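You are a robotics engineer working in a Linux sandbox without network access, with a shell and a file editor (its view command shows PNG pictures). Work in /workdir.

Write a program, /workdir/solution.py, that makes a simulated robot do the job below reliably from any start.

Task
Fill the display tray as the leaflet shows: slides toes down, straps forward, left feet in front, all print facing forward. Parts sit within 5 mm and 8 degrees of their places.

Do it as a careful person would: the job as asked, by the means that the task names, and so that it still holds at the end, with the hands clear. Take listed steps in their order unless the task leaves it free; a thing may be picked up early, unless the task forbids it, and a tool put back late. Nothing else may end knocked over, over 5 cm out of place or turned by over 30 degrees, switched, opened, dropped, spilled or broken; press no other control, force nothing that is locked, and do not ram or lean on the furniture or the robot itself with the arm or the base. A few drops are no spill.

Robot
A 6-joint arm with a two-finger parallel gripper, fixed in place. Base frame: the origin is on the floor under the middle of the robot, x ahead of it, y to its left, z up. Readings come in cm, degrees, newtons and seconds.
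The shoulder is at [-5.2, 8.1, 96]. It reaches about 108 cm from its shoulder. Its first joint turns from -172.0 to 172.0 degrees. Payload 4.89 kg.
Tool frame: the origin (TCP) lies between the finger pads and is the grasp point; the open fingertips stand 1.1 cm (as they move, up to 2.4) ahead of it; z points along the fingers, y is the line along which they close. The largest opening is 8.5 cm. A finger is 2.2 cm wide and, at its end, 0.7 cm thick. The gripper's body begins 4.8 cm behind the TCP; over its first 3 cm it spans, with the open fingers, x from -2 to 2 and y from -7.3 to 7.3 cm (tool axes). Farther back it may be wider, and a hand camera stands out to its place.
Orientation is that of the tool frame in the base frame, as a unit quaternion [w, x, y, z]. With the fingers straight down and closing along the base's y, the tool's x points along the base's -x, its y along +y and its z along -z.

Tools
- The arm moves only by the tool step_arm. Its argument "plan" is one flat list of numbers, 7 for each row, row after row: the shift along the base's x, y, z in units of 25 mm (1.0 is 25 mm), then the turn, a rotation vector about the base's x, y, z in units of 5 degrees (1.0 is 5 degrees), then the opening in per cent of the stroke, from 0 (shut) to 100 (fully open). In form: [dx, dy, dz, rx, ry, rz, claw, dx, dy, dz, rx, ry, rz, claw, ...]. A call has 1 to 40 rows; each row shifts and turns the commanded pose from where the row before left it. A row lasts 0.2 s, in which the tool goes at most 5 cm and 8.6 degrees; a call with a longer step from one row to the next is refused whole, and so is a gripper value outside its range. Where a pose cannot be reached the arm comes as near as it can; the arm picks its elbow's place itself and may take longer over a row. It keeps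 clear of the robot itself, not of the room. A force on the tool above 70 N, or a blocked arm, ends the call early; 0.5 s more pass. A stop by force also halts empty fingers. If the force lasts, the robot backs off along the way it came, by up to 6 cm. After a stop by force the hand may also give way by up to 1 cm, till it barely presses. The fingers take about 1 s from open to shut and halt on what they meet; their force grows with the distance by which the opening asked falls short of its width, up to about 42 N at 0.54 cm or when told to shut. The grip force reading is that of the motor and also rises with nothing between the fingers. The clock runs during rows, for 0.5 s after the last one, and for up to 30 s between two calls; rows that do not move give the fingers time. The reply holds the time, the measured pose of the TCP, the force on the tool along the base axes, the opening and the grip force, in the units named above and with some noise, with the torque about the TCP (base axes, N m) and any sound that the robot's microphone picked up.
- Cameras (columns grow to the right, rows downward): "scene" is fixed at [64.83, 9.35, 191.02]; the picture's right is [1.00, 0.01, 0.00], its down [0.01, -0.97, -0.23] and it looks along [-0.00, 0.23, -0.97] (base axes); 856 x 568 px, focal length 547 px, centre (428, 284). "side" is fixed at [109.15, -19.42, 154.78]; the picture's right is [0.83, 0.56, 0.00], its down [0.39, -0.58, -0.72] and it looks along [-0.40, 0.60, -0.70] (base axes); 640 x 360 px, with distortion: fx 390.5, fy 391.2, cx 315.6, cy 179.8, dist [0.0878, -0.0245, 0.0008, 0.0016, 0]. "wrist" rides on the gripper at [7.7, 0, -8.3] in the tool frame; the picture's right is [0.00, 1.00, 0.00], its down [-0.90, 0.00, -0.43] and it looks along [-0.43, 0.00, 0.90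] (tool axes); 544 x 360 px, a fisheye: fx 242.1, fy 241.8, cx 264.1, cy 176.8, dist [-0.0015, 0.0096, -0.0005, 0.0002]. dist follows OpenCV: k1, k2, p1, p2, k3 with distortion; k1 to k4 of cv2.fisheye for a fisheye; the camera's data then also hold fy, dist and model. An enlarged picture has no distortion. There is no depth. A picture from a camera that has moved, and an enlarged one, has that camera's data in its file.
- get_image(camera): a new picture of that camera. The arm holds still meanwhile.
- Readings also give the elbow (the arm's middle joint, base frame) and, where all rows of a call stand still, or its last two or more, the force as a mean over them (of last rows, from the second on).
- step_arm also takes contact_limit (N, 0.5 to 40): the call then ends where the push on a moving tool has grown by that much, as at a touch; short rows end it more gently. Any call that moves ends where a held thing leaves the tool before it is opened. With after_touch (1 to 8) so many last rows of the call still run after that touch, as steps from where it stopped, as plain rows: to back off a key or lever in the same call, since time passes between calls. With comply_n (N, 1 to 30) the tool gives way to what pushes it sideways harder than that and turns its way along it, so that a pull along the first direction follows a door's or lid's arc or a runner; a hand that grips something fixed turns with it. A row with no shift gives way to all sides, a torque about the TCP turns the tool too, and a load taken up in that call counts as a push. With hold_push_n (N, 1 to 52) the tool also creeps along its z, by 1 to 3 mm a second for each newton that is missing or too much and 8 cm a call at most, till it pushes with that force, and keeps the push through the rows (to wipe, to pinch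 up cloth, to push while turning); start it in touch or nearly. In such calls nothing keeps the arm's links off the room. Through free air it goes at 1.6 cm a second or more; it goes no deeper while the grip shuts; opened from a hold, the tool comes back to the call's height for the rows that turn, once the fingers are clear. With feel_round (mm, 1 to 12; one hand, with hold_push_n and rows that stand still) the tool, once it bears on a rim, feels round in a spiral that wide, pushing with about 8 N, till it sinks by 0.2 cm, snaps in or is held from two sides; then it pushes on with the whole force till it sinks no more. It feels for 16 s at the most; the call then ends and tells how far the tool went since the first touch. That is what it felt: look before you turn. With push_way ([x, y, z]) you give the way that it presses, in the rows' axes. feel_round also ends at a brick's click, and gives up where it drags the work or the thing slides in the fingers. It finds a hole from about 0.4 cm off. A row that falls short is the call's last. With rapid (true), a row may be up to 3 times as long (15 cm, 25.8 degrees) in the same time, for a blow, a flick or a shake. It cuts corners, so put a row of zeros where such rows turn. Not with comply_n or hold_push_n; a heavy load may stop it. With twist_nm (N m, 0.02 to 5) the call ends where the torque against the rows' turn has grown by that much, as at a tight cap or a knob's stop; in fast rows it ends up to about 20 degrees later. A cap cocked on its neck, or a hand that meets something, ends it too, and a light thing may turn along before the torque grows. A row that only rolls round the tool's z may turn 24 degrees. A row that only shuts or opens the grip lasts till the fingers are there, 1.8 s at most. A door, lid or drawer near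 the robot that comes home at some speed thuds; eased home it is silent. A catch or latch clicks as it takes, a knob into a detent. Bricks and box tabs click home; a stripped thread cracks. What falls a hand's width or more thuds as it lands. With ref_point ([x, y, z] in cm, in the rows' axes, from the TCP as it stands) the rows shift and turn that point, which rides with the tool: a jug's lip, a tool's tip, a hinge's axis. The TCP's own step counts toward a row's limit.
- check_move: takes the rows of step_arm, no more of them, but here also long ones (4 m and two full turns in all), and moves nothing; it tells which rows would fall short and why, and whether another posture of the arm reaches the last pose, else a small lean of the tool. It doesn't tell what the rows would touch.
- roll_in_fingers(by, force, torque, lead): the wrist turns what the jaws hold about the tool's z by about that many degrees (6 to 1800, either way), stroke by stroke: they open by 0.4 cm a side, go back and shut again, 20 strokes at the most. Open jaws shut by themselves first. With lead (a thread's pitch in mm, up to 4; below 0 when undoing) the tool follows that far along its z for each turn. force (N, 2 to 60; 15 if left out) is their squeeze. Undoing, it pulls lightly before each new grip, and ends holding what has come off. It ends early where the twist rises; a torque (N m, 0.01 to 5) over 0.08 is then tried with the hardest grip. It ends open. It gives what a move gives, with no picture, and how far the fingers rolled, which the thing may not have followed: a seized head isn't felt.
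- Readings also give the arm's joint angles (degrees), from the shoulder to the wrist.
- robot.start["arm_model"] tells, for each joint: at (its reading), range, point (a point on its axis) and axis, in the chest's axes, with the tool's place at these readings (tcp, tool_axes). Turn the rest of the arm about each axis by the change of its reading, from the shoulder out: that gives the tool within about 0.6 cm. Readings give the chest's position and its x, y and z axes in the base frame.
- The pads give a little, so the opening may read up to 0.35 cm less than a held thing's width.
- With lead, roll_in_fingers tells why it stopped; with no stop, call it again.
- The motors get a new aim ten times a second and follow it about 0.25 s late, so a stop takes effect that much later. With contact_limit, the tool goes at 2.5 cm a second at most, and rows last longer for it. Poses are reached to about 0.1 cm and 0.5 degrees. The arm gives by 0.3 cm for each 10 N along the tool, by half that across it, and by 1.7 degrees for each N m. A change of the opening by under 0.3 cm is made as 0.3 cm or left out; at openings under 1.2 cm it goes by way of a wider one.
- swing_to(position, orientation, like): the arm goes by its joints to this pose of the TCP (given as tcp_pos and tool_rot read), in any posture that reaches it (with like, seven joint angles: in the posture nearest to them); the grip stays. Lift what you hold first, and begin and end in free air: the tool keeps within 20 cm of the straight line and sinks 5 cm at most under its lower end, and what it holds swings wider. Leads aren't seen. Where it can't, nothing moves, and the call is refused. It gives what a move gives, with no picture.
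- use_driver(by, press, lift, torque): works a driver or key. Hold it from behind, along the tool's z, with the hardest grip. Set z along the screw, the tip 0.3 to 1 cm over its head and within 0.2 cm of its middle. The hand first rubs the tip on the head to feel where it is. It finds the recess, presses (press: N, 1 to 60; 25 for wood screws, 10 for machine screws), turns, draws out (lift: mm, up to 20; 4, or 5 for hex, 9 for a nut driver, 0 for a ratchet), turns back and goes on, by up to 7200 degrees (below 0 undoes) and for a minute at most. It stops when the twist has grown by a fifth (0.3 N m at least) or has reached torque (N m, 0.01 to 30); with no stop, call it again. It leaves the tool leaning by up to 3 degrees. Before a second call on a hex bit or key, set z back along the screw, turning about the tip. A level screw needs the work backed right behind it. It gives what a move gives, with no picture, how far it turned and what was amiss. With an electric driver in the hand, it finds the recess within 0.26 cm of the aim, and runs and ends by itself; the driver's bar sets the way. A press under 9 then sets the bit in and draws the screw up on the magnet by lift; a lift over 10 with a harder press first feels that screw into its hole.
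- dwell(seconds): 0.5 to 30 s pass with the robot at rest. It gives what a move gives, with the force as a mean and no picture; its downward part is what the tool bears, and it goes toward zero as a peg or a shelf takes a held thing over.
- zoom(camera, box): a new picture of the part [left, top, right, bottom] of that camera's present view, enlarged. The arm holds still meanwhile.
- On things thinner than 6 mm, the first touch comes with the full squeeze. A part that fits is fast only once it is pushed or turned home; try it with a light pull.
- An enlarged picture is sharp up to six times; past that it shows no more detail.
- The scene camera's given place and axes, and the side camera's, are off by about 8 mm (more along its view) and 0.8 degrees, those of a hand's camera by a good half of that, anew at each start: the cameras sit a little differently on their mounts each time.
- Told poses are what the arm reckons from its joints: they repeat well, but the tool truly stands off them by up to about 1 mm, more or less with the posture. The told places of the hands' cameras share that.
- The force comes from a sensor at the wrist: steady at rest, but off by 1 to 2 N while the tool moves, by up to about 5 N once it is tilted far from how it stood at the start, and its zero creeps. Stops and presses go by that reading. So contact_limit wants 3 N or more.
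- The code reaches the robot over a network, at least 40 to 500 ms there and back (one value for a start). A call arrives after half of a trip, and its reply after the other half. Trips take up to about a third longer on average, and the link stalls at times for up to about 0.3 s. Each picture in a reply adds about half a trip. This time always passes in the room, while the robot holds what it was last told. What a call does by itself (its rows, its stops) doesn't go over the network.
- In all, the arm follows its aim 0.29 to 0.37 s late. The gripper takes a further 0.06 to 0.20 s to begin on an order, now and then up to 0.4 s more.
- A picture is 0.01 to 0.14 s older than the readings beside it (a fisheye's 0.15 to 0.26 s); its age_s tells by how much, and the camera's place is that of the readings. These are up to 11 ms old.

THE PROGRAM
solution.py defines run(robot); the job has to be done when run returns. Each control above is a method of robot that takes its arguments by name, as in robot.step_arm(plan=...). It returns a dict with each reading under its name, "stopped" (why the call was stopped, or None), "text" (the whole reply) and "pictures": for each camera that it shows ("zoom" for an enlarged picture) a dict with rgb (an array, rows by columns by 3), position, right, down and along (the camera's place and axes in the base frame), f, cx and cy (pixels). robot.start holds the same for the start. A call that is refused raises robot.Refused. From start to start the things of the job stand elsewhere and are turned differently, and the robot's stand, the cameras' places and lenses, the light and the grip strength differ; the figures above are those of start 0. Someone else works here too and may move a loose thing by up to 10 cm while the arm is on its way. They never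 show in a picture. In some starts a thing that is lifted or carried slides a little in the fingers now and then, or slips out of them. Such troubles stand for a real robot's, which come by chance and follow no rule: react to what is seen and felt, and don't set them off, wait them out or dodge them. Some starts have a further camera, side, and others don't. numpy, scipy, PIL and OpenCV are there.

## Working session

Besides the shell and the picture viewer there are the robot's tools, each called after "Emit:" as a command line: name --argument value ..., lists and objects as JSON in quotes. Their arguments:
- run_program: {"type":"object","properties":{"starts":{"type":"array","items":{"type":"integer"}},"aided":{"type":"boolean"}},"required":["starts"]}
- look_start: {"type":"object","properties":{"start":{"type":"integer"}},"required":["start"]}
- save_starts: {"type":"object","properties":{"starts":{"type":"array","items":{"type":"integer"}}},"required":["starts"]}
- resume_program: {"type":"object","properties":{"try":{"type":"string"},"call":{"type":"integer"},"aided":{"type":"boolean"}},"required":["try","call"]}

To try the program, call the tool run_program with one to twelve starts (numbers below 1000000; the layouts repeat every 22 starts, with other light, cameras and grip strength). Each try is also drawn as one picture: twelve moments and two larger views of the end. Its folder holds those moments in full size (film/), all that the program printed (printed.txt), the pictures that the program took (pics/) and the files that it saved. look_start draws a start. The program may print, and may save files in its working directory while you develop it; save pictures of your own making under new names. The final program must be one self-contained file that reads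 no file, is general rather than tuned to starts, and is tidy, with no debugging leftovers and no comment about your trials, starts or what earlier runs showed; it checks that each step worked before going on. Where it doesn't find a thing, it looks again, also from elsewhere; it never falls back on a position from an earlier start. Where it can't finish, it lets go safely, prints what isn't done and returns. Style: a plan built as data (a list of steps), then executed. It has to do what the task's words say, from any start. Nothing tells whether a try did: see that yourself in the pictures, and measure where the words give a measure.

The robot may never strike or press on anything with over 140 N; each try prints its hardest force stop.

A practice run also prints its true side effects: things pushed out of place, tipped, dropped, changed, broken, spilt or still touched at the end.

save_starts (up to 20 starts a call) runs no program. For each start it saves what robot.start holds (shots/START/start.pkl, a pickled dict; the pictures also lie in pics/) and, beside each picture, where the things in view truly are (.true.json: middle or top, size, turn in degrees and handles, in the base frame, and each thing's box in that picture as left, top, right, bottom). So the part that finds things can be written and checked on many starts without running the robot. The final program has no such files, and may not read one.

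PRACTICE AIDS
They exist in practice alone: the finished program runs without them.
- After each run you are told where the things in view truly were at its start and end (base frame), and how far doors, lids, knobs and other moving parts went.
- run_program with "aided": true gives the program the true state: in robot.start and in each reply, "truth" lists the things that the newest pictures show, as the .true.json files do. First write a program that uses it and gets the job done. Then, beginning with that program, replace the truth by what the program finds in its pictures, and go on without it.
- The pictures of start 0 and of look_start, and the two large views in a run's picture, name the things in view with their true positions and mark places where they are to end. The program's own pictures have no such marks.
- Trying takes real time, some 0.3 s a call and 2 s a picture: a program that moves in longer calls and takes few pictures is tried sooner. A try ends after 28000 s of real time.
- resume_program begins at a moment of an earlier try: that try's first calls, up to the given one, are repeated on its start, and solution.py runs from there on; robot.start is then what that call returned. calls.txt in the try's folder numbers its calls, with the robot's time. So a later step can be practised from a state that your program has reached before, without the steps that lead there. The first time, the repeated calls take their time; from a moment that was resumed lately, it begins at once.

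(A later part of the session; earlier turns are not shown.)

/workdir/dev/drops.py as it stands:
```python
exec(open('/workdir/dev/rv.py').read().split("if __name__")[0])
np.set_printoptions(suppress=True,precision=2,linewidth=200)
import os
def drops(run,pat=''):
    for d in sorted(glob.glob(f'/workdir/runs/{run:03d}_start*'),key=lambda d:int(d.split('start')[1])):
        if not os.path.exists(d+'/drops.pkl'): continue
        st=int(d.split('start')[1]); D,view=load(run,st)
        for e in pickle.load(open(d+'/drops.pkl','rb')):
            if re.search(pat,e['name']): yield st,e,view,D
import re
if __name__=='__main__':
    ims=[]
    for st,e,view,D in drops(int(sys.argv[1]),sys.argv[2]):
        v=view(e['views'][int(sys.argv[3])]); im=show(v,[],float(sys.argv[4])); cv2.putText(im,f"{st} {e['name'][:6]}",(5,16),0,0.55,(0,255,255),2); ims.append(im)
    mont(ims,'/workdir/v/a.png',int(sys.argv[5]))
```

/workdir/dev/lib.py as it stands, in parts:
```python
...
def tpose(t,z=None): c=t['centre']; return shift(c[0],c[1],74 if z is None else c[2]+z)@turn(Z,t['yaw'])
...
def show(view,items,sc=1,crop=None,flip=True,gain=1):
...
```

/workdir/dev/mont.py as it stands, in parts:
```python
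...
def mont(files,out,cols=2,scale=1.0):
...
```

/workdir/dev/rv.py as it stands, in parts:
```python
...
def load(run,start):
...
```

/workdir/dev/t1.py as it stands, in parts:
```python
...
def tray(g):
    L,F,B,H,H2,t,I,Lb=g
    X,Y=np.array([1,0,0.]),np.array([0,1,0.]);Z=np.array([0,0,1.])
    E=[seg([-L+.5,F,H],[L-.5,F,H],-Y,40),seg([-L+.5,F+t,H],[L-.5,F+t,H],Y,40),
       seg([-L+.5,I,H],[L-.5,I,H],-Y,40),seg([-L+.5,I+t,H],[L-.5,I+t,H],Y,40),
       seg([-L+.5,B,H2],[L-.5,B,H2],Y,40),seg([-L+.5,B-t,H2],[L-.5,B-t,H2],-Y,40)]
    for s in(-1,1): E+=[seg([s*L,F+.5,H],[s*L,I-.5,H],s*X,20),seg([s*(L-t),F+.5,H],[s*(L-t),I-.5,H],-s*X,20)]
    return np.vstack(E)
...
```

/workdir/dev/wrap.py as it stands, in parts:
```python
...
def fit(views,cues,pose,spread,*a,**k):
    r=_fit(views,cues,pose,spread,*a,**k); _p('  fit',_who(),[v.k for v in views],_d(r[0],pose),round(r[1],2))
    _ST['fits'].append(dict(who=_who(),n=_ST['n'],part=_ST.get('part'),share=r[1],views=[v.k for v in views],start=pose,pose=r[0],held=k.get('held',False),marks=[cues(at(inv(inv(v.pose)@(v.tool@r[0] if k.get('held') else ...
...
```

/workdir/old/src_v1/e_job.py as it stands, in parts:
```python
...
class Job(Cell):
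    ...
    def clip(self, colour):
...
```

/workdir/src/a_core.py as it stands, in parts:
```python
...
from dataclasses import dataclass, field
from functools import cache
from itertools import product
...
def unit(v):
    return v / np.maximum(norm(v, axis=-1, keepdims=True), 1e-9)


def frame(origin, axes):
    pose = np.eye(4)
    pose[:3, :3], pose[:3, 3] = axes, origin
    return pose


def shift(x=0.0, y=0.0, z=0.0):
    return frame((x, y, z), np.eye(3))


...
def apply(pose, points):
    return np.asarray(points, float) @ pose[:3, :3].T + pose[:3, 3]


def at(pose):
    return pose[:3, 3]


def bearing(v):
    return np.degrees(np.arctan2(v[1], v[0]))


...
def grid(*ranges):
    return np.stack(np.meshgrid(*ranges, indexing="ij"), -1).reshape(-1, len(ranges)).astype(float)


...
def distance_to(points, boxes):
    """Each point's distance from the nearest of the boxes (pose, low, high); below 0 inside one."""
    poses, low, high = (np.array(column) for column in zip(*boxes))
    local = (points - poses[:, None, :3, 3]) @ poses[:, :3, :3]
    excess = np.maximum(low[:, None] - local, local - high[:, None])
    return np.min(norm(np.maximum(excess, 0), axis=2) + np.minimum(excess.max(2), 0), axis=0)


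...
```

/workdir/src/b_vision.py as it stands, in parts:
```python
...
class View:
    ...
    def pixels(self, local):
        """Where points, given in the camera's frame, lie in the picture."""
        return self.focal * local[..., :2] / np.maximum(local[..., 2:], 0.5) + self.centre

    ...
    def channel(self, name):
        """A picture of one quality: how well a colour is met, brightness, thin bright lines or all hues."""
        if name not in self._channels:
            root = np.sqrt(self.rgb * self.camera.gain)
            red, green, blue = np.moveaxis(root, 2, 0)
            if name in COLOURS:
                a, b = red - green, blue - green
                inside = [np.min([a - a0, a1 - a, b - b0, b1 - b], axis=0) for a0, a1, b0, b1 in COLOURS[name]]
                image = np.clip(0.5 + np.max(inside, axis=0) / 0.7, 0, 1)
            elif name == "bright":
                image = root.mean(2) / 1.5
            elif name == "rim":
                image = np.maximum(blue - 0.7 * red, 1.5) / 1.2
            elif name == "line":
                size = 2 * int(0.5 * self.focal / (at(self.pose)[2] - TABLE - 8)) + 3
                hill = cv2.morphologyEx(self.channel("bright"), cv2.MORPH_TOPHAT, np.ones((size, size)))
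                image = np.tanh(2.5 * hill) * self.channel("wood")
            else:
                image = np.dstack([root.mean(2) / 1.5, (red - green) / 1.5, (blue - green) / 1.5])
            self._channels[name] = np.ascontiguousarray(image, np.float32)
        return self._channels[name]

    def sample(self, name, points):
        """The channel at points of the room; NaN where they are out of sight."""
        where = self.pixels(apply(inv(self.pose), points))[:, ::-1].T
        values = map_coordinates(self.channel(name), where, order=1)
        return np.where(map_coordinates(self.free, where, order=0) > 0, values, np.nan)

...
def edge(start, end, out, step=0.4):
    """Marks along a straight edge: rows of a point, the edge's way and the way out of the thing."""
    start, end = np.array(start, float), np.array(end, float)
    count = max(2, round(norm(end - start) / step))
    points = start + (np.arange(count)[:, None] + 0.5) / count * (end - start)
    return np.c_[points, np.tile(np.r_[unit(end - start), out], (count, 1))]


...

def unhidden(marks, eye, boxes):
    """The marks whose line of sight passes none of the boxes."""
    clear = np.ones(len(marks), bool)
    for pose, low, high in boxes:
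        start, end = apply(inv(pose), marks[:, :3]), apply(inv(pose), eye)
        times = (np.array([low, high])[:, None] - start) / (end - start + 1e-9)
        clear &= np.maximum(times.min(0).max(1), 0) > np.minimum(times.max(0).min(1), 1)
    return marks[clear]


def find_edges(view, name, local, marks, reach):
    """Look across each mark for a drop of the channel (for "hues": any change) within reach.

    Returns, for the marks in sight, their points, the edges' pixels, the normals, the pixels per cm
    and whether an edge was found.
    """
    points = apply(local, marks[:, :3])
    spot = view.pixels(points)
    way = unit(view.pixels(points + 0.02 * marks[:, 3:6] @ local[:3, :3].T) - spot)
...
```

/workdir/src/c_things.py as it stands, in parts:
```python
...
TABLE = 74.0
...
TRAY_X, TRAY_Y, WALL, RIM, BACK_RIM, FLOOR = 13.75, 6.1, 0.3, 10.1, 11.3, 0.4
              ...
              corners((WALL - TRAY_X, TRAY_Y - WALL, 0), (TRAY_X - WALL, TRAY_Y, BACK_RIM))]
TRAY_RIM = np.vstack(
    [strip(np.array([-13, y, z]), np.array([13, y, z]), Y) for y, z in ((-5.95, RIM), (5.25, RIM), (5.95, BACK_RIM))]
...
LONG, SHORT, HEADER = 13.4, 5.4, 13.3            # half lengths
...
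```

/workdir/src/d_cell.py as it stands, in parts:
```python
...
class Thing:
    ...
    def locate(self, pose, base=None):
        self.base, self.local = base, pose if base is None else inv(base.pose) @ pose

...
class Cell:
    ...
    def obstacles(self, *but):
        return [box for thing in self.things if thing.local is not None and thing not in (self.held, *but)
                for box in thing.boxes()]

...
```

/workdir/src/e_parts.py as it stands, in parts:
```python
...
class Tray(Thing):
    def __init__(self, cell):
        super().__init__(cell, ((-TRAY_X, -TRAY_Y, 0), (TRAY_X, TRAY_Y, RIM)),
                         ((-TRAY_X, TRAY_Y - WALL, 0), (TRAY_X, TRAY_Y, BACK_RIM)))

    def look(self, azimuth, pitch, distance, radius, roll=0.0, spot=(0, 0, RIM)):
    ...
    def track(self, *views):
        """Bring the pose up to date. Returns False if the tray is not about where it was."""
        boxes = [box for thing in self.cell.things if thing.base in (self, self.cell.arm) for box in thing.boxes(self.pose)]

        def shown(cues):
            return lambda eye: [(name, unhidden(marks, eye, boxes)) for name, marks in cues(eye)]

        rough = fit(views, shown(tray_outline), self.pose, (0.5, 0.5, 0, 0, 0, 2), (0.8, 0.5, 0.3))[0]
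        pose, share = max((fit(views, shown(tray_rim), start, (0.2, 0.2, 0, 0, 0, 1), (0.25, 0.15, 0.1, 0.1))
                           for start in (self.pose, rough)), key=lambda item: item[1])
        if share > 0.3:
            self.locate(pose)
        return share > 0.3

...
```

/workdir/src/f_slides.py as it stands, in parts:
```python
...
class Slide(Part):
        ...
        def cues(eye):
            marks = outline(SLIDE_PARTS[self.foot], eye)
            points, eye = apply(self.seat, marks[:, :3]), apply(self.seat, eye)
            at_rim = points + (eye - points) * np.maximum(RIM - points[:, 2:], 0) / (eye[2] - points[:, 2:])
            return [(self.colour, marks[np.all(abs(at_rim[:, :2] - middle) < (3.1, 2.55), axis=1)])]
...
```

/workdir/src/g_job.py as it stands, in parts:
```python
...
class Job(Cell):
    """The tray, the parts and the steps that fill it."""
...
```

View /workdir/v/a.png

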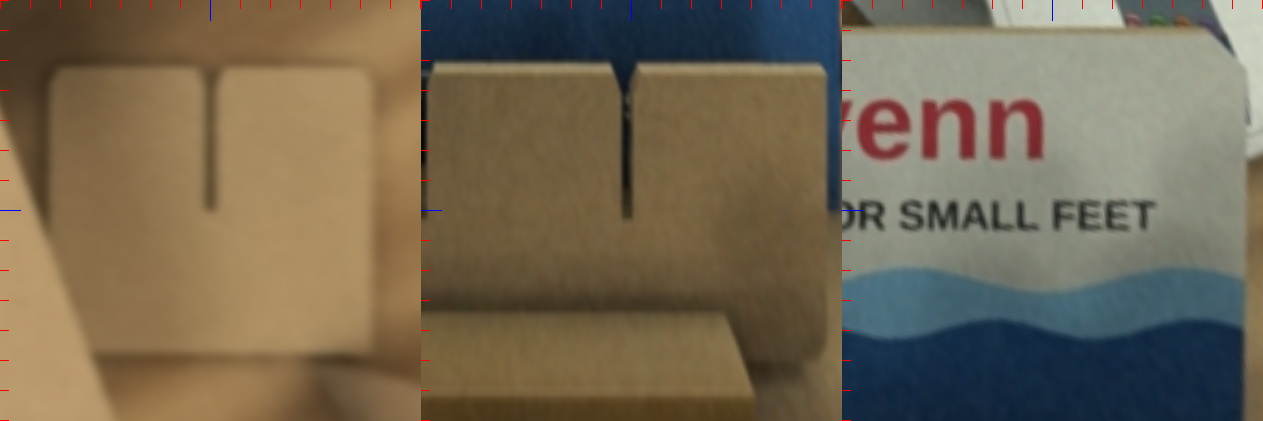

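```bash
cd /workdir && python3 - <<'E'
def sub(f,a,b,n=1):
    s=open(f).read(); assert a in s,(f,a); open(f,'w').write(s.replace(a,b,n))
A,B,C,D,E,F,G=[f'src/{n}.py' for n in 'a_core b_vision c_things d_cell e_parts f_slides g_job'.split()]
sub(B,'''                image = np.tanh(2.5 * hill) * self.channel("wood")
''','''                image = np.tanh(2.5 * hill) * self.channel("wood")
            elif name == "plain":
                lines = self.line_distances.min(0)
                image = self.channel("wood") * np.clip(lines / 6, 0, 1)
''')
sub(B,'''    def sample(self, name, points):''','''    @cached_property
    def line_distances(self):
        """For each of eight directions, the pixels' distance from the nearest straight edge that runs that way."""
        bright, _, blue = np.moveaxis(self.channel("hues"), 2, 0)
        finder = cv2.createLineSegmentDetector(cv2.LSD_REFINE_NONE, 0.7, 0.6, 1.5)
        found = [finder.detect(np.clip(image, 0, 255).astype(np.uint8))[0] for image in (24 * bright, 150 + 50 * blue)]
        sheets = np.ones((8, *bright.shape), np.uint8)
        for start, end in (line.reshape(2, 2) for lines in found if lines is not None for line in lines):
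            if norm(end - start) > 12:
                for k in (-0.5, 0.5):
                    cv2.line(sheets[round(bearing(end - start) / 22.5 + k) % 8], *np.int32(np.round([start, end])), 0)
        return np.array([cv2.distanceTransform(sheet, cv2.DIST_L2, 3) for sheet in sheets])

    def sample(self, name, points):''')
sub(A,'from functools import cache','from functools import cache, cached_property')
sub(B,'''def unhidden(marks, eye, boxes):
    """The marks whose line of sight passes none of the boxes."""
    clear = np.ones(len(marks), bool)
    for pose, low, high in boxes:
        start, end = apply(inv(pose), marks[:, :3]), apply(inv(pose), eye)
        times = (np.array([low, high])[:, None] - start) / (end - start + 1e-9)
        clear &= np.maximum(times.min(0).max(1), 0) > np.minimum(times.max(0).min(1), 1)
    return marks[clear]
''','''def in_sight(points, eye, boxes):
    """Which of the points have a line of sight that passes none of the boxes."""
    clear = np.ones(len(points), bool)
    for pose, low, high in boxes:
        start, end = apply(inv(pose), points), apply(inv(pose), eye)
        times = (np.array([low, high])[:, None] - start) / (end - start + 1e-9)
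        clear &= np.maximum(times.min(0).max(1), 0) > np.minimum(times.max(0).min(1), 1)
    return clear


def unhidden(cues, boxes):
    """The cues without the marks that lie behind boxes, which are given in the same frame."""
    return lambda eye: [(name, marks[in_sight(marks[:, :3], eye, boxes)]) for name, marks in cues(eye)]
''')
sub(E,'''        def shown(cues):
            return lambda eye: [(name, unhidden(marks, eye, boxes)) for name, marks in cues(eye)]

        rough = fit(views, shown(tray_outline),''','''        rough = fit(views, unhidden(tray_outline, boxes),''')
sub(E,'shown(tray_rim)','unhidden(tray_rim, boxes)')
sub(E,'''        super().__init__(cell, ((-TRAY_X, -TRAY_Y, 0), (TRAY_X, TRAY_Y, RIM)),
                         ((-TRAY_X, TRAY_Y - WALL, 0), (TRAY_X, TRAY_Y, BACK_RIM)))
''','''        super().__init__(cell, *TRAY_WALLS)
''')
sub(C,'''TRAY_RIM = np''','''TRAY_WALLS = [((-TRAY_X, y0, 0), (TRAY_X, y1, z)) for y0, y1, z in
              ((-TRAY_Y, TRAY_Y, FLOOR), (-TRAY_Y, WALL - TRAY_Y, RIM), (5.1, 5.4, RIM), (TRAY_Y - WALL, TRAY_Y, BACK_RIM))]
TRAY_WALLS += [((x, -TRAY_Y, 0), (x + WALL, TRAY_Y, RIM)) for x in (-TRAY_X, TRAY_X - WALL)]
TRAY_RIM = np''')
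open(B,'a').write('''

class Hunt:
    """Finds a thing that may lie in any pose within a block of space over the table.

    The thing has looks, of which one shows: lists of a channel with the points that have it. It may also
    have marks along straight edges. Random poses are scored by both, and the best are varied further.
    """

    STEP, SIZE = 0.5, np.array([97, 97, 52])

    def __init__(self, views, centre, boxes, looks, marks):
        self.views, self.looks, self.marks = views, looks, marks
        self.corner = np.r_[centre[:2] - self.STEP * (self.SIZE[:2] // 2), TABLE]
        points = self.corner + self.STEP * grid(*map(range, self.SIZE))
        boxes = [box for box in boxes if distance_to(centre[None], [box])[0] < 32]
        self.shown = np.array([in_sight(points, at(view.pose), boxes) & np.isfinite(view.sample("wood", points))
                               for view in views])
        solid = np.any([distance_to(points, [box]) < -0.7 for box in boxes], axis=0)
        self.presence = {}
        for name in {name for look in looks for name, _ in look}:
            total = np.sum(np.where(self.shown, [view.sample(name, points) for view in views], 0), axis=0)
            self.presence[name] = ((total + 0.55) / (self.shown.sum(0) + 1)) ** 2 - solid
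        self.random = np.random.default_rng(0)

    def cells(self, points):
        index = np.clip((points - self.corner) / self.STEP + 0.5, 0, self.SIZE - 1).astype(int)
        return index @ (self.SIZE[1] * self.SIZE[2], self.SIZE[2], 1)

    def score(self, poses, slack):
        def placed(points):
            return points @ poses[:, :3, :3].transpose(0, 2, 1) + poses[:, None, :3, 3]

        area = np.max([np.hstack([self.presence[name][self.cells(placed(points))] for name, points in look]).mean(1)
                       for look in self.looks], axis=0)
        if self.marks is None:
            return area
        points, ahead = placed(self.marks[:, :3]), placed(self.marks[:, :3] + self.marks[:, 3:6])
        cells, edges = self.cells(points), 0
        for view, shown in zip(self.views, self.shown):
            spot, way = (view.pixels(apply(inv(view.pose), p)) for p in (points, ahead))
            sheet = np.round(bearing(np.moveaxis(way - spot, 2, 0)) / 22.5).astype(int) % 8
            column, row = np.moveaxis(np.clip(spot + 0.5, 0, np.array(view.free.shape[::-1]) - 1).astype(int), 2, 0)
            near = 1 / (1 + (view.line_distances[sheet, row, column] / slack) ** 2)
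            edges = edges + np.where(shown[cells], near, 0.3).mean(1)
        return 0.6 * area + edges / len(self.views)

    def varied(self, poses, reach, angle):
        """Each pose shifted and turned a little, and kept over the table."""
        body = np.vstack([points for _, points in self.looks[0]])
        change = self.random.normal(size=(len(poses), 6)) * self.random.uniform(0.1, 1, (len(poses), 6))
        poses = poses.copy()
        middles = poses[:, :3, :3] @ body.mean(0) + poses[:, :3, 3] + reach * change[:, :3]
        poses[:, :3, :3] = Rotation.from_rotvec(angle * change[:, 3:], degrees=True).as_matrix() @ poses[:, :3, :3]
        poses[:, :3, 3] = middles - poses[:, :3, :3] @ body.mean(0)
        poses[:, 2, 3] = np.maximum(poses[:, 2, 3], TABLE - (poses[:, 2, :3] @ body.T).min(1))
        return poses

    def best(self, count):
        """The best poses that differ from each other, with their scores."""
        body = np.vstack([points for _, points in self.looks[0]])
        odds = np.maximum(sum(self.presence.values()), 0) ** 4
        cells = np.unravel_index(self.random.choice(len(odds), 60000, p=odds / odds.sum()), self.SIZE)
        poses = np.tile(np.eye(4), (60000, 1, 1))
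        poses[:, :3, :3] = Rotation.random(len(poses), self.random).as_matrix()
        poses[:, :3, 3] = self.corner + self.STEP * np.transpose(cells) - poses[:, :3, :3] @ body.mean(0)
        poses = self.varied(poses, 0.5, 0)
        scores = self.score(poses, 14)
        for keep, rounds, reach, angle, slack in ((2000, 12, 2, 16, 12), (800, 24, 1.2, 10, 7), (250, 50, 0.7, 6, 4), (80, 80, 0.35, 3, 2.5)):
            poses = poses[np.argsort(-scores)[:keep]]
            scores = self.score(poses, slack)
            for _ in range(rounds):
                trials = self.varied(poses, reach, angle)
                gains = self.score(trials, slack) - scores
                poses[gains > 0], scores = trials[gains > 0], scores + np.maximum(gains, 0)
        found = []
        for k in np.argsort(-scores):
            if all(abs(apply(poses[k], body) - apply(other, body)).max() > 2 for _, other in found):
                found.append((scores[k], poses[k]))
        return found[:count]
''')
E
cat > dev/hunt1.py <<'E'
exec(open('/workdir/dev/drops.py').read().split("if __name__=='__main__':\n    ims")[0])
class FakeRobot:
    start=dict(tool_rot=[0,0,1,0],tcp_pos=[19,41,108],width=8.5,wrist_force=[0,0,0],stopped=None)
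def job_at(run,st,n):
    S=pickle.load(open(f'/workdir/runs/{run:03d}_start{st}/state_{n:04d}.pkl','rb')); j=Job(FakeRobot())
    for t,(b,l) in zip(j.things,S['things']): t.base=None if b is None else j.arm if b==-1 else j.things[b]; t.local=l
    return j
def card_marks(half,height,slots,step):
    m=[edge((-half,0,z),(half,0,z),out,step) for z,out in ((0,Z),(-height,-Z))]+[edge((s*half,0,0),(s*half,0,-height),s*X,step) for s in (-1,1)]
    m+=[edge((x,0,a),(x,0,b),X,1.5) for x,a,b in slots]
    return np.vstack(m)
def model(name):
    if 'long' in name: return [[('plain',grid([-12,-8.5,-3.4,3.4,8.5,12],[0],[-1.2,-4.7,-8.3]))]],card_marks(LONG,9.5,[(x,0,-4.8) for x in (-6.8,0,6.8)],3.3)
    if 'short' in name: return [[('plain',grid([-4.2,-1.6,1.6,4.2],[0],[-1.2,-3.5,-6,-8.3]))]],card_marks(SHORT,9.5,[(0,-4.7,-9.5)],2.2)
    if 'header' in name:
        x=[-12,-7,-2.3,2.3,7,12]
        m=np.vstack([card_marks(HEADER,16.55,[],3.5)]+[edge((s*12,0,0),(s*13.3,0,-1.3),Z,0.9) for s in (-1,1)])
        return [[('plain',grid(x,[0],[-1.4,-6,-10.6,-15.2]))],[('grey',grid([-11.5,-9,9,11.5],[0],[-1.4,-4,-6.8])),('blue',grid(x,[0],[-11,-15.2]))]],m
def one(a):
    run,i,pat=a; st,e,view,D=list(drops(run,pat))[i]; j=job_at(run,st,e['n']); part=j.parts[e['name']]
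    views=[view(k) for k in e['views']]; T=views[2].m['truth']
    tt=[t for v in views for t in v.m['truth'] if 'tray' in t['name']]
    if tt and norm(np.array(tt[0]['centre'][:2])-at(j.tray.pose)[:2])>.5: j.tray.locate(tpose(tt[0]))
    mid=apply(e['pose'],part.bounds.mean((0,1))); t=time.time()
    looks,marks=model(e['name']); H=Hunt(views,mid,j.obstacles(part),looks,marks); t1=time.time()-t
    R=H.best(3); c=apply(R[0][1],part.bounds.mean((0,1)))
    tr=[t for v in views for t in v.m['truth'] if e['name'].split()[-2:][0] in t['name'] and 'divider' in t['name']]
    tr=min(tr,key=lambda t:norm(t['centre']-c)) if tr else None
    txt=f"{i} {st} {e['name'][:8]} {[round(s,2) for s,_ in R]} err {tr and (c-tr['centre']).round(1)} tilt {np.degrees(np.arccos(R[0][1][2,2])):.0f}/{tr and tr['tilt']} t {t1:.0f} {time.time()-t:.0f}"
    dense=np.vstack([marks+np.c_[marks[:,3:6]*k,np.zeros((len(marks),6))] for k in np.arange(-1,1.1,.2)*(marks[1,0]-marks[0,0])/2*.7])
    im=show(views[1 if 'short' not in e['name'] else 2],[(lambda eye:[('',dense)],R[0][1])],0.7,260); cv2.putText(im,str(i),(5,16),0,0.55,(0,255,255),2)
    return txt,im
if __name__=='__main__':
    from multiprocessing import Pool
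    cv2.setNumThreads(1)
    run,pat=int(sys.argv[1]),sys.argv[2]; idx=[int(a) for a in sys.argv[3:]] or range(len(list(drops(run,pat))))
    with Pool(os.cpu_count()) as P: out=P.map(one,[(run,i,pat) for i in idx],1)
    print('\n'.join(t for t,_ in out)); mont([im for _,im in out],'/workdir/v/a.png',6)
E
nproc; OMP_NUM_THREADS=1 OPENBLAS_NUM_THREADS=1 python3 dev/hunt1.py 18 "divider|header"
```

```text
2
0 1 long div [np.float64(0.78), np.float64(0.76), np.float64(0.73)] err [-0.   0.2  0.6] tilt 2/3 t 21 27
1 1 left sho [np.float64(0.87), np.float64(0.85), np.float64(0.76)] err [ 0.  -0.3  0.4] tilt 91/90 t 25 29
2 1 middle s [np.float64(0.88), np.float64(0.88), np.float64(0.79)] err [-0.  -0.1 -0.1] tilt 90/90 t 25 29
3 1 right sh [np.float64(0.99), np.float64(0.99), np.float64(0.95)] err [-0.2 -0.   0.5] tilt 94/90 t 25 29
4 1 header [np.float64(1.2), np.float64(1.18), np.float64(1.14)] err None tilt 69/None t 19 23
5 3 long div [np.float64(0.75), np.float64(0.72), np.float64(0.72)] err [-9.7 -7.2 -2.9] tilt 92/0 t 20 24
6 3 left sho [np.float64(0.98), np.float64(0.82), np.float64(0.8)] err [-0.  -0.1 -0.1] tilt 179/0 t 15 18
7 3 middle s [np.float64(0.81), np.float64(0.79), np.float64(0.78)] err [-9.7 -3.4 -4.4] tilt 102/0 t 10 12
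8 3 right sh [np.float64(0.82), np.float64(0.81), np.float64(0.81)] err [ 6.5  7.3 -0.8] tilt 73/0 t 17 19
9 3 header [np.float64(0.85), np.float64(0.81), np.float64(0.8)] err None tilt 124/None t 12 16
10 6 long div [np.float64(1.01), np.float64(0.95), np.float64(0.88)] err [-0.3  0.1  0.3] tilt 5/5 t 17 20
11 6 left sho [np.float64(1.32), np.float64(1.32), np.float64(1.22)] err [-0.2 -0.1  0.1] tilt 83/83 t 15 17
12 6 middle s [np.float64(1.05), np.float64(0.98), np.float64(0.98)] err [ 0.1 -0.1 -0.1] tilt 23/24 t 17 19
13 6 right sh [np.float64(1.19), np.float64(1.15), np.float64(1.09)] err [-0.3 -0.2  0.1] tilt 84/83 t 10 12
14 6 header [np.float64(1.09), np.float64(0.94), np.float64(0.92)] err None tilt 91/None t 13 16
15 8 long div [np.float64(1.09), np.float64(1.09), np.float64(0.93)] err [-0.  0. -0.] tilt 28/26 t 12 16
16 8 left sho [np.float64(0.8), np.float64(0.78), np.float64(0.77)] err [21.6 -6.2 -4.7] tilt 88/0 t 12 14
17 8 middle s [np.float64(0.83), np.float64(0.79), np.float64(0.78)] err [ -1.5 -13.2   1.9] tilt 154/0 t 16 19
18 8 right sh [np.float64(1.12), np.float64(1.11), np.float64(1.04)] err [-0.2 -0.   0.2] tilt 51/52 t 16 18
19 8 header [np.float64(1.16), np.float64(1.15), np.float64(1.02)] err None tilt 92/None t 14 17
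20 13 long div [np.float64(0.7), np.float64(0.7), np.float64(0.68)] err [ 2.5  7.9 -5.1] tilt 15/5 t 13 16
21 13 right sh [np.float64(0.83), np.float64(0.82), np.float64(0.82)] err [27.2 12.5 -1.9] tilt 125/3 t 6 9
22 13 header [np.float64(1.19), np.float64(1.18), np.float64(1.17)] err None tilt 81/None t 9 12
23 14 long div [np.float64(0.99), np.float64(0.81), np.float64(0.73)] err [-0.1  0.2 -0.2] tilt 2/3 t 15 18
24 14 left sho [np.float64(1.07), np.float64(1.07), np.float64(1.03)] err [-0.  -0.2  0.4] tilt 87/90 t 14 16
25 14 middle s [np.float64(1.17), np.float64(1.16), np.float64(1.04)] err [-0.1  0.1  0.3] tilt 91/90 t 10 12
26 14 right sh [np.float64(1.23), np.float64(1.21), np.float64(1.14)] err [0.2 0.  0.1] tilt 92/88 t 9 11
27 16 long div [np.float64(0.95), np.float64(0.92), np.float64(0.92)] err [-25.7  29.2  -7.2] tilt 111/5 t 14 17
28 16 left sho [np.float64(1.02), np.float64(1.01), np.float64(0.94)] err [ 0.3  0.  -0. ] tilt 37/35 t 13 16
29 16 right sh [np.float64(0.8), np.float64(0.79), np.float64(0.79)] err [26.8 12.9 -1.7] tilt 65/2 t 5 7
30 16 header [np.float64(0.82), np.float64(0.81), np.float64(0.8)] err None tilt 171/None t 11 15
31 18 long div [np.float64(1.27), np.float64(1.27), np.float64(1.05)] err [-0.  -0.3  0.4] tilt 63/62 t 12 15
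32 18 left sho [np.float64(1.11), np.float64(1.1), np.float64(1.05)] err [-0.2  0.  -0. ] tilt 54/55 t 15 17
33 18 middle s [np.float64(1.16), np.float64(1.09), np.float64(0.98)] err [-0.2 -0.1  0.3] tilt 89/90 t 16 19
34 18 right sh [np.float64(1.35), np.float64(1.33), np.float64(1.21)] err [-0.1 -0.2  0.1] tilt 102/101 t 15 17
35 18 header [np.float64(0.74), np.float64(0.71), np.float64(0.71)] err None tilt 65/None t 12 15
```

```bash
cd /workdir && python3 - <<'E'
exec(open('/workdir/dev/drops.py').read().split("if __name__=='__main__':\n    ims")[0])
ims=[]
L=list(drops(18,'divider|header'))
for i,k in ((24,2),(21,1),(7,3)):
    st,e,view,D=L[i]; v=view(e['views'][k]); h=v.channel('hues')
    im=show(v,[],1,flip=False)
    for c,image in enumerate((24*h[...,0],150+50*h[...,2])):
        seg,w,_,_=cv2.createLineSegmentDetector(0,0.7,0.6,1.5).detect(np.uint8(np.clip(image,0,255)))
        for s in seg[:,0]:
            a,b=s.reshape(2,2)
            if norm(a-b)<12: continue
            n=unit(b-a)[::-1]*(-1,1); P=np.linspace(a,b,12)
            f=[map_coordinates(image,(P+n*d)[:,::-1].T,order=1,mode='nearest').mean() for d in (-4.5,-1.5,1.5,4.5)]
            sharp=(abs(f[2]-f[1])*2-abs(f[3]-f[2])-abs(f[1]-f[0]) if 0 else abs(2*(f[2]-f[1])-(f[3]-f[2])-(f[1]-f[0])))/2
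            cv2.line(im,tuple(np.int32(a)),tuple(np.int32(b)),(0,255,255) if sharp>5 else (0,255,0) if sharp>3 else (255,0,0),1)
    ims.append(np.ascontiguousarray(im[::-1,::-1]))
mont(ims,'/workdir/v/a.png',3)
E
```

```text
(no output)
```

View /workdir/v/a.png

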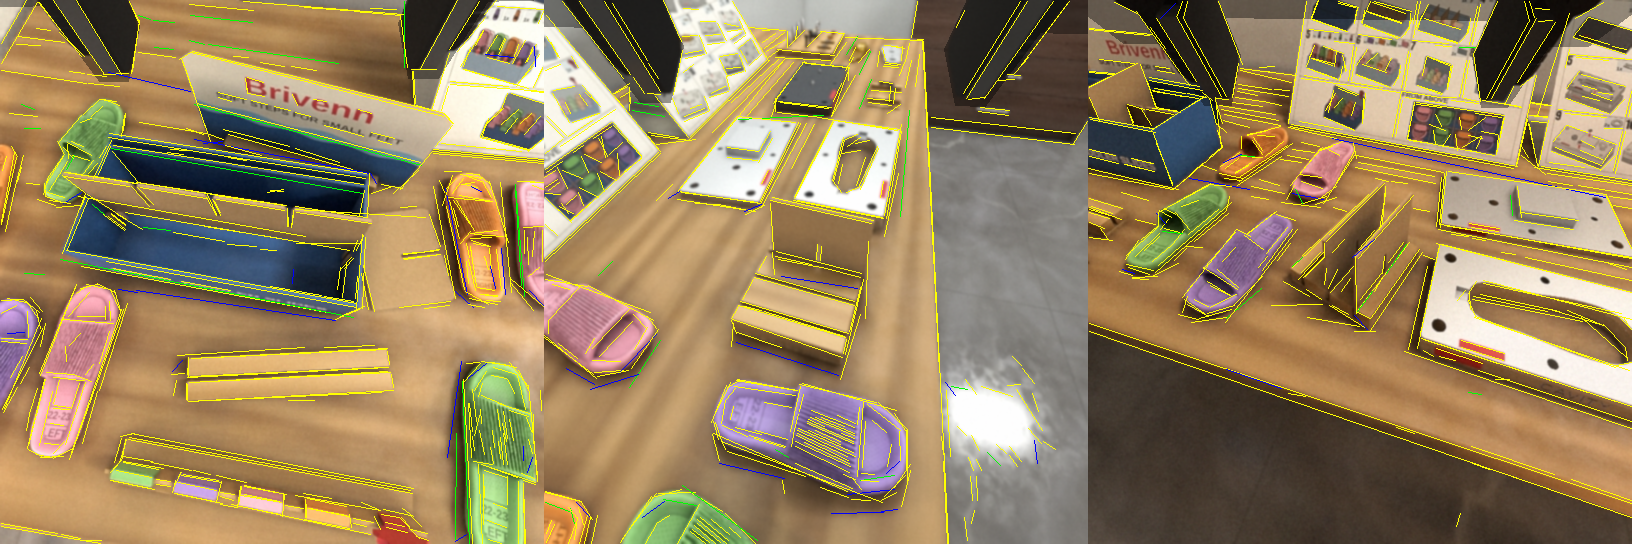

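```bash
cd /workdir && python3 - <<'E'
def sub(f,a,b,n=1):
    s=open(f).read(); assert a in s,(f,a); open(f,'w').write(s.replace(a,b,n))
A,B,C,D,E,F,G=[f'src/{n}.py' for n in 'a_core b_vision c_things d_cell e_parts f_slides g_job'.split()]
sub(B,'0.7, 0.6, 1.5)','0.7, 0.6, 1.1)')
s=open(B).read(); s=s[:s.index('class Hunt:')]
a=s.index('def in_sight'); b=s.index('def find_edges')
s=s[:a]+'''def free_share(eye, points, boxes):
    """How far along the way from eye to each point the first box is met; 1 where none is."""
    share = np.ones(len(points))
    for pose, low, high in boxes:
        start, end = apply(inv(pose), eye), apply(inv(pose), points)
        times = (np.array([low, high])[:, None] - start) / (end - start + 1e-9)
        enter, leave = np.maximum(times.min(0).max(1), 0), times.max(0).min(1)
        share = np.where(enter < leave, np.minimum(share, enter), share)
    return share


def unhidden(cues, boxes):
    """The cues without the marks that lie behind boxes, which are given in the same frame."""
    return lambda eye: [(name, marks[free_share(eye, marks[:, :3], boxes) == 1]) for name, marks in cues(eye)]


'''+s[b:]
s+='''class Hunt:
    """Finds a thing that may lie in any pose, by scoring random poses and varying the best ones further.

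    A coloured thing is known by its patches: pairs of a channel and the points that have it.
    A card is known by the marks along its edges, and has patches for its front and for its back.
    """

    ROUNDS = ((2500, 10, 2.0, 16, 11), (800, 25, 1.2, 10, 7), (250, 50, 0.7, 6, 4), (80, 80, 0.35, 3, 2.5))

    def __init__(self, views, boxes, patches, back=None, marks=None):
        self.views, self.patches, self.back, self.marks = views, patches, back, marks
        self.body = np.vstack([points for _, points in patches])
        self.random = np.random.default_rng(0)
        self.depths = []
        for view in views:
            size = view.free.shape[::-1]
            rays = (grid(range(1, size[1], 3), range(1, size[0], 3))[:, ::-1] - view.centre) / view.focal
            depth = 100 * free_share(at(view.pose), apply(view.pose, 100 * np.c_[rays, np.ones(len(rays))]), boxes)
            depth = cv2.resize(depth.reshape(len(range(1, size[1], 3)), -1), size, interpolation=cv2.INTER_NEAREST)
            self.depths.append(cv2.copyMakeBorder((depth * view.free)[1:-1, 1:-1], 1, 1, 1, 1, cv2.BORDER_CONSTANT))

    def score(self, poses, slack):
        """The mean evidence for each pose, to which hidden points add nothing. Edges may be slack pixels off."""
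        total = 0
        for view, depth in zip(self.views, self.depths):
            local = (inv(view.pose) @ poses).astype(np.float32)

            def project(points):
                points = points.astype(np.float32) @ local[:, :3, :3].transpose(0, 2, 1) + local[:, None, :3, 3]
                spot = view.pixels(points)
                column, row = np.moveaxis(np.clip(spot + 0.5, 0, np.array(depth.shape[::-1]) - 1).astype(int), 2, 0)
                return spot, (row, column), points[..., 2] < depth[row, column] + 0.7

            def area(patches, usual):
                values = [(view.channel(name)[index] - usual) * shown
                          for name, points in patches for _, index, shown in [project(points)]]
                return np.hstack(values).mean(1)

            if self.marks is None:
                total += area(self.patches, 0.4)
                continue
            facing = np.sum(local[:, :3, 1] * unit(local[:, :3, 3]), axis=1)
            total += np.minimum(2 * abs(facing), 0.8) * np.where(facing > 0, area(self.patches, 0.9), area(self.back, 0.9))
            spot, index, shown = project(self.marks[:, :3])
            way = project(self.marks[:, :3] + self.marks[:, 3:6])[0] - spot
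            sheet = np.round(bearing(np.moveaxis(way, 2, 0)) / 22.5).astype(int) % 8
            near = 1 / (1 + (view.line_distances[sheet, *index] / slack) ** 2)
            total += np.mean((near - 0.3) * shown * np.minimum(norm(way, axis=2) / 5, 1), axis=1)
        return total / len(self.views)

    def varied(self, poses, reach, angle):
        """Each pose shifted and turned about its middle at random, and kept over the table."""
        change = self.random.normal(size=(len(poses), 6)) * self.random.uniform(0.1, 1, (len(poses), 6))
        poses, middle = poses.copy(), self.body.mean(0)
        places = poses[:, :3, :3] @ middle + poses[:, :3, 3] + reach * change[:, :3]
        poses[:, :3, :3] = poses[:, :3, :3] @ Rotation.from_rotvec(angle * change[:, 3:], degrees=True).as_matrix()
        poses[:, :3, 3] = places - poses[:, :3, :3] @ middle
        poses[:, 2, 3] = np.maximum(poses[:, 2, 3], TABLE - (poses[:, 2, :3] @ self.body.T).min(1))
        return poses

    def best(self, seeds, count):
        """The best poses that differ from each other, starting near the seeds and far round them."""
        seeds = np.array(seeds)[np.arange(15000) % len(seeds)]
        poses = np.vstack([self.varied(seeds, *spread) for spread in ((2, 15), (6, 60), (10, 150), (16, 150))])
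        scores = np.hstack([self.score(batch, 12) for batch in np.split(poses, 20)])
        for keep, rounds, reach, angle, slack in self.ROUNDS:
            poses = poses[np.argsort(-scores)[:keep]]
            scores = self.score(poses, slack)
            for _ in range(rounds):
                trials = self.varied(poses, reach, angle)
                gains = self.score(trials, slack) - scores
                poses[gains > 0], scores = trials[gains > 0], scores + np.maximum(gains, 0)
        found = []
        for k in np.argsort(-scores):
            if all(abs(apply(poses[k], self.body) - apply(other, self.body)).max() > 2 for _, other in found):
                found.append((scores[k], poses[k]))
        return found[:count]
'''
open(B,'w').write(s)
sub('dev/hunt1.py',"H=Hunt(views,mid,j.obstacles(part),looks,marks)","H=Hunt(views,j.obstacles(part),looks[-1],looks[0],marks)")
sub('dev/hunt1.py',"R=H.best(3)","low=apply(e['pose'],part.points(3))[:,2].min()-TABLE; R=H.best([shift(z=-k*low)@e['pose'] for k in (0.3,0.6,0.9,1.2)],3)")
sub('dev/hunt1.py',"[round(s,2) for s,_ in R]","np.array([s for s,_ in R])")
E
OMP_NUM_THREADS=1 OPENBLAS_NUM_THREADS=1 python3 dev/hunt1.py 18 "divider|header"
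```

```text
0 1 long div [0.35] err [-0.1 -0.2 -0.3] tilt 7/3 t 1 6
1 1 left sho [0.31 0.3  0.23] err [ 0.  -0.2 -0.1] tilt 92/90 t 1 6
2 1 middle s [0.23 0.21 0.19] err [-0.   0.   0.1] tilt 3/0 t 1 5
3 1 right sh [0.39 0.39 0.35] err [-0.1 -0.   0.2] tilt 91/90 t 1 5
4 1 header [0.47 0.42 0.17] err None tilt 69/None t 1 7
5 3 long div [0.18 0.16 0.15] err [5.6 6.2 1.8] tilt 22/0 t 1 6
6 3 left sho [0.33 0.32 0.24] err [ 0.1 -0.1  0.1] tilt 1/0 t 1 5
7 3 middle s [0.23] err [ 0.1  0.  -0.2] tilt 1/0 t 1 5
8 3 right sh [0.31 0.17 0.16] err [-0.   0.1 -0. ] tilt 0/0 t 1 5
9 3 header [0.31 0.29 0.19] err None tilt 29/None t 1 6
10 6 long div [0.39] err [-0.2 -0.  -0. ] tilt 5/5 t 1 6
11 6 left sho [0.64 0.63 0.52] err [-0.2  0.   0. ] tilt 84/83 t 1 5
12 6 middle s [0.38 0.29 0.27] err [ 0.   0.1 -0.2] tilt 25/24 t 1 5
13 6 right sh [0.45 0.41 0.38] err [-0.3 -0.  -0.2] tilt 83/83 t 1 5
14 6 header [0.4  0.22 0.19] err None tilt 90/None t 1 7
15 8 long div [0.47] err [-0.1  0.  -0.1] tilt 28/26 t 1 6
16 8 left sho [0.2] err [-0.1 -0.  -0.2] tilt 4/2 t 1 5
17 8 middle s [0.28 0.2 ] err [ 0.2 -0.1  0. ] tilt 1/0 t 1 5
18 8 right sh [0.44 0.41 0.38] err [-0.1  0.   0.2] tilt 53/52 t 1 5
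19 8 header [0.41 0.31 0.08] err None tilt 88/None t 1 7
20 13 long div [0.41] err [ 0.2 -0.  -0.4] tilt 6/5 t 1 6
21 13 right sh [0.25] err [ 0.  -0.2  0. ] tilt 2/3 t 1 5
22 13 header [0.53 0.41 0.17] err None tilt 81/None t 1 7
23 14 long div [0.43] err [-0.2  0.1 -0.1] tilt 4/3 t 1 6
24 14 left sho [0.3  0.22 0.22] err [ 0.  -0.1  0.7] tilt 93/90 t 1 5
25 14 middle s [0.22 0.22 0.21] err [-1.9  2.  -0.1] tilt 89/0 t 1 5
26 14 right sh [0.48 0.4  0.27] err [0.1 0.  0.3] tilt 91/88 t 1 5
27 16 long div [0.41] err [ 0.   0.1 -0.1] tilt 5/5 t 1 6
28 16 left sho [0.33 0.3  0.3 ] err [ 0.3 -0.   0. ] tilt 36/35 t 1 5
29 16 right sh [0.27] err [ 0.1  0.1 -0.1] tilt 3/2 t 1 5
30 16 header [0.36] err None tilt 9/None t 1 6
31 18 long div [0.61 0.59] err [-0.1 -0.2  0.2] tilt 63/62 t 1 6
32 18 left sho [0.41 0.4  0.35] err [-0.1  0.1  0. ] tilt 55/55 t 1 5
33 18 middle s [0.47 0.44 0.38] err [-0.   0.1  0.3] tilt 88/90 t 1 5
34 18 right sh [0.63 0.62 0.52] err [-0.  -0.1 -0. ] tilt 101/101 t 1 5
35 18 header [0.27] err None tilt 5/None t 1 7
```

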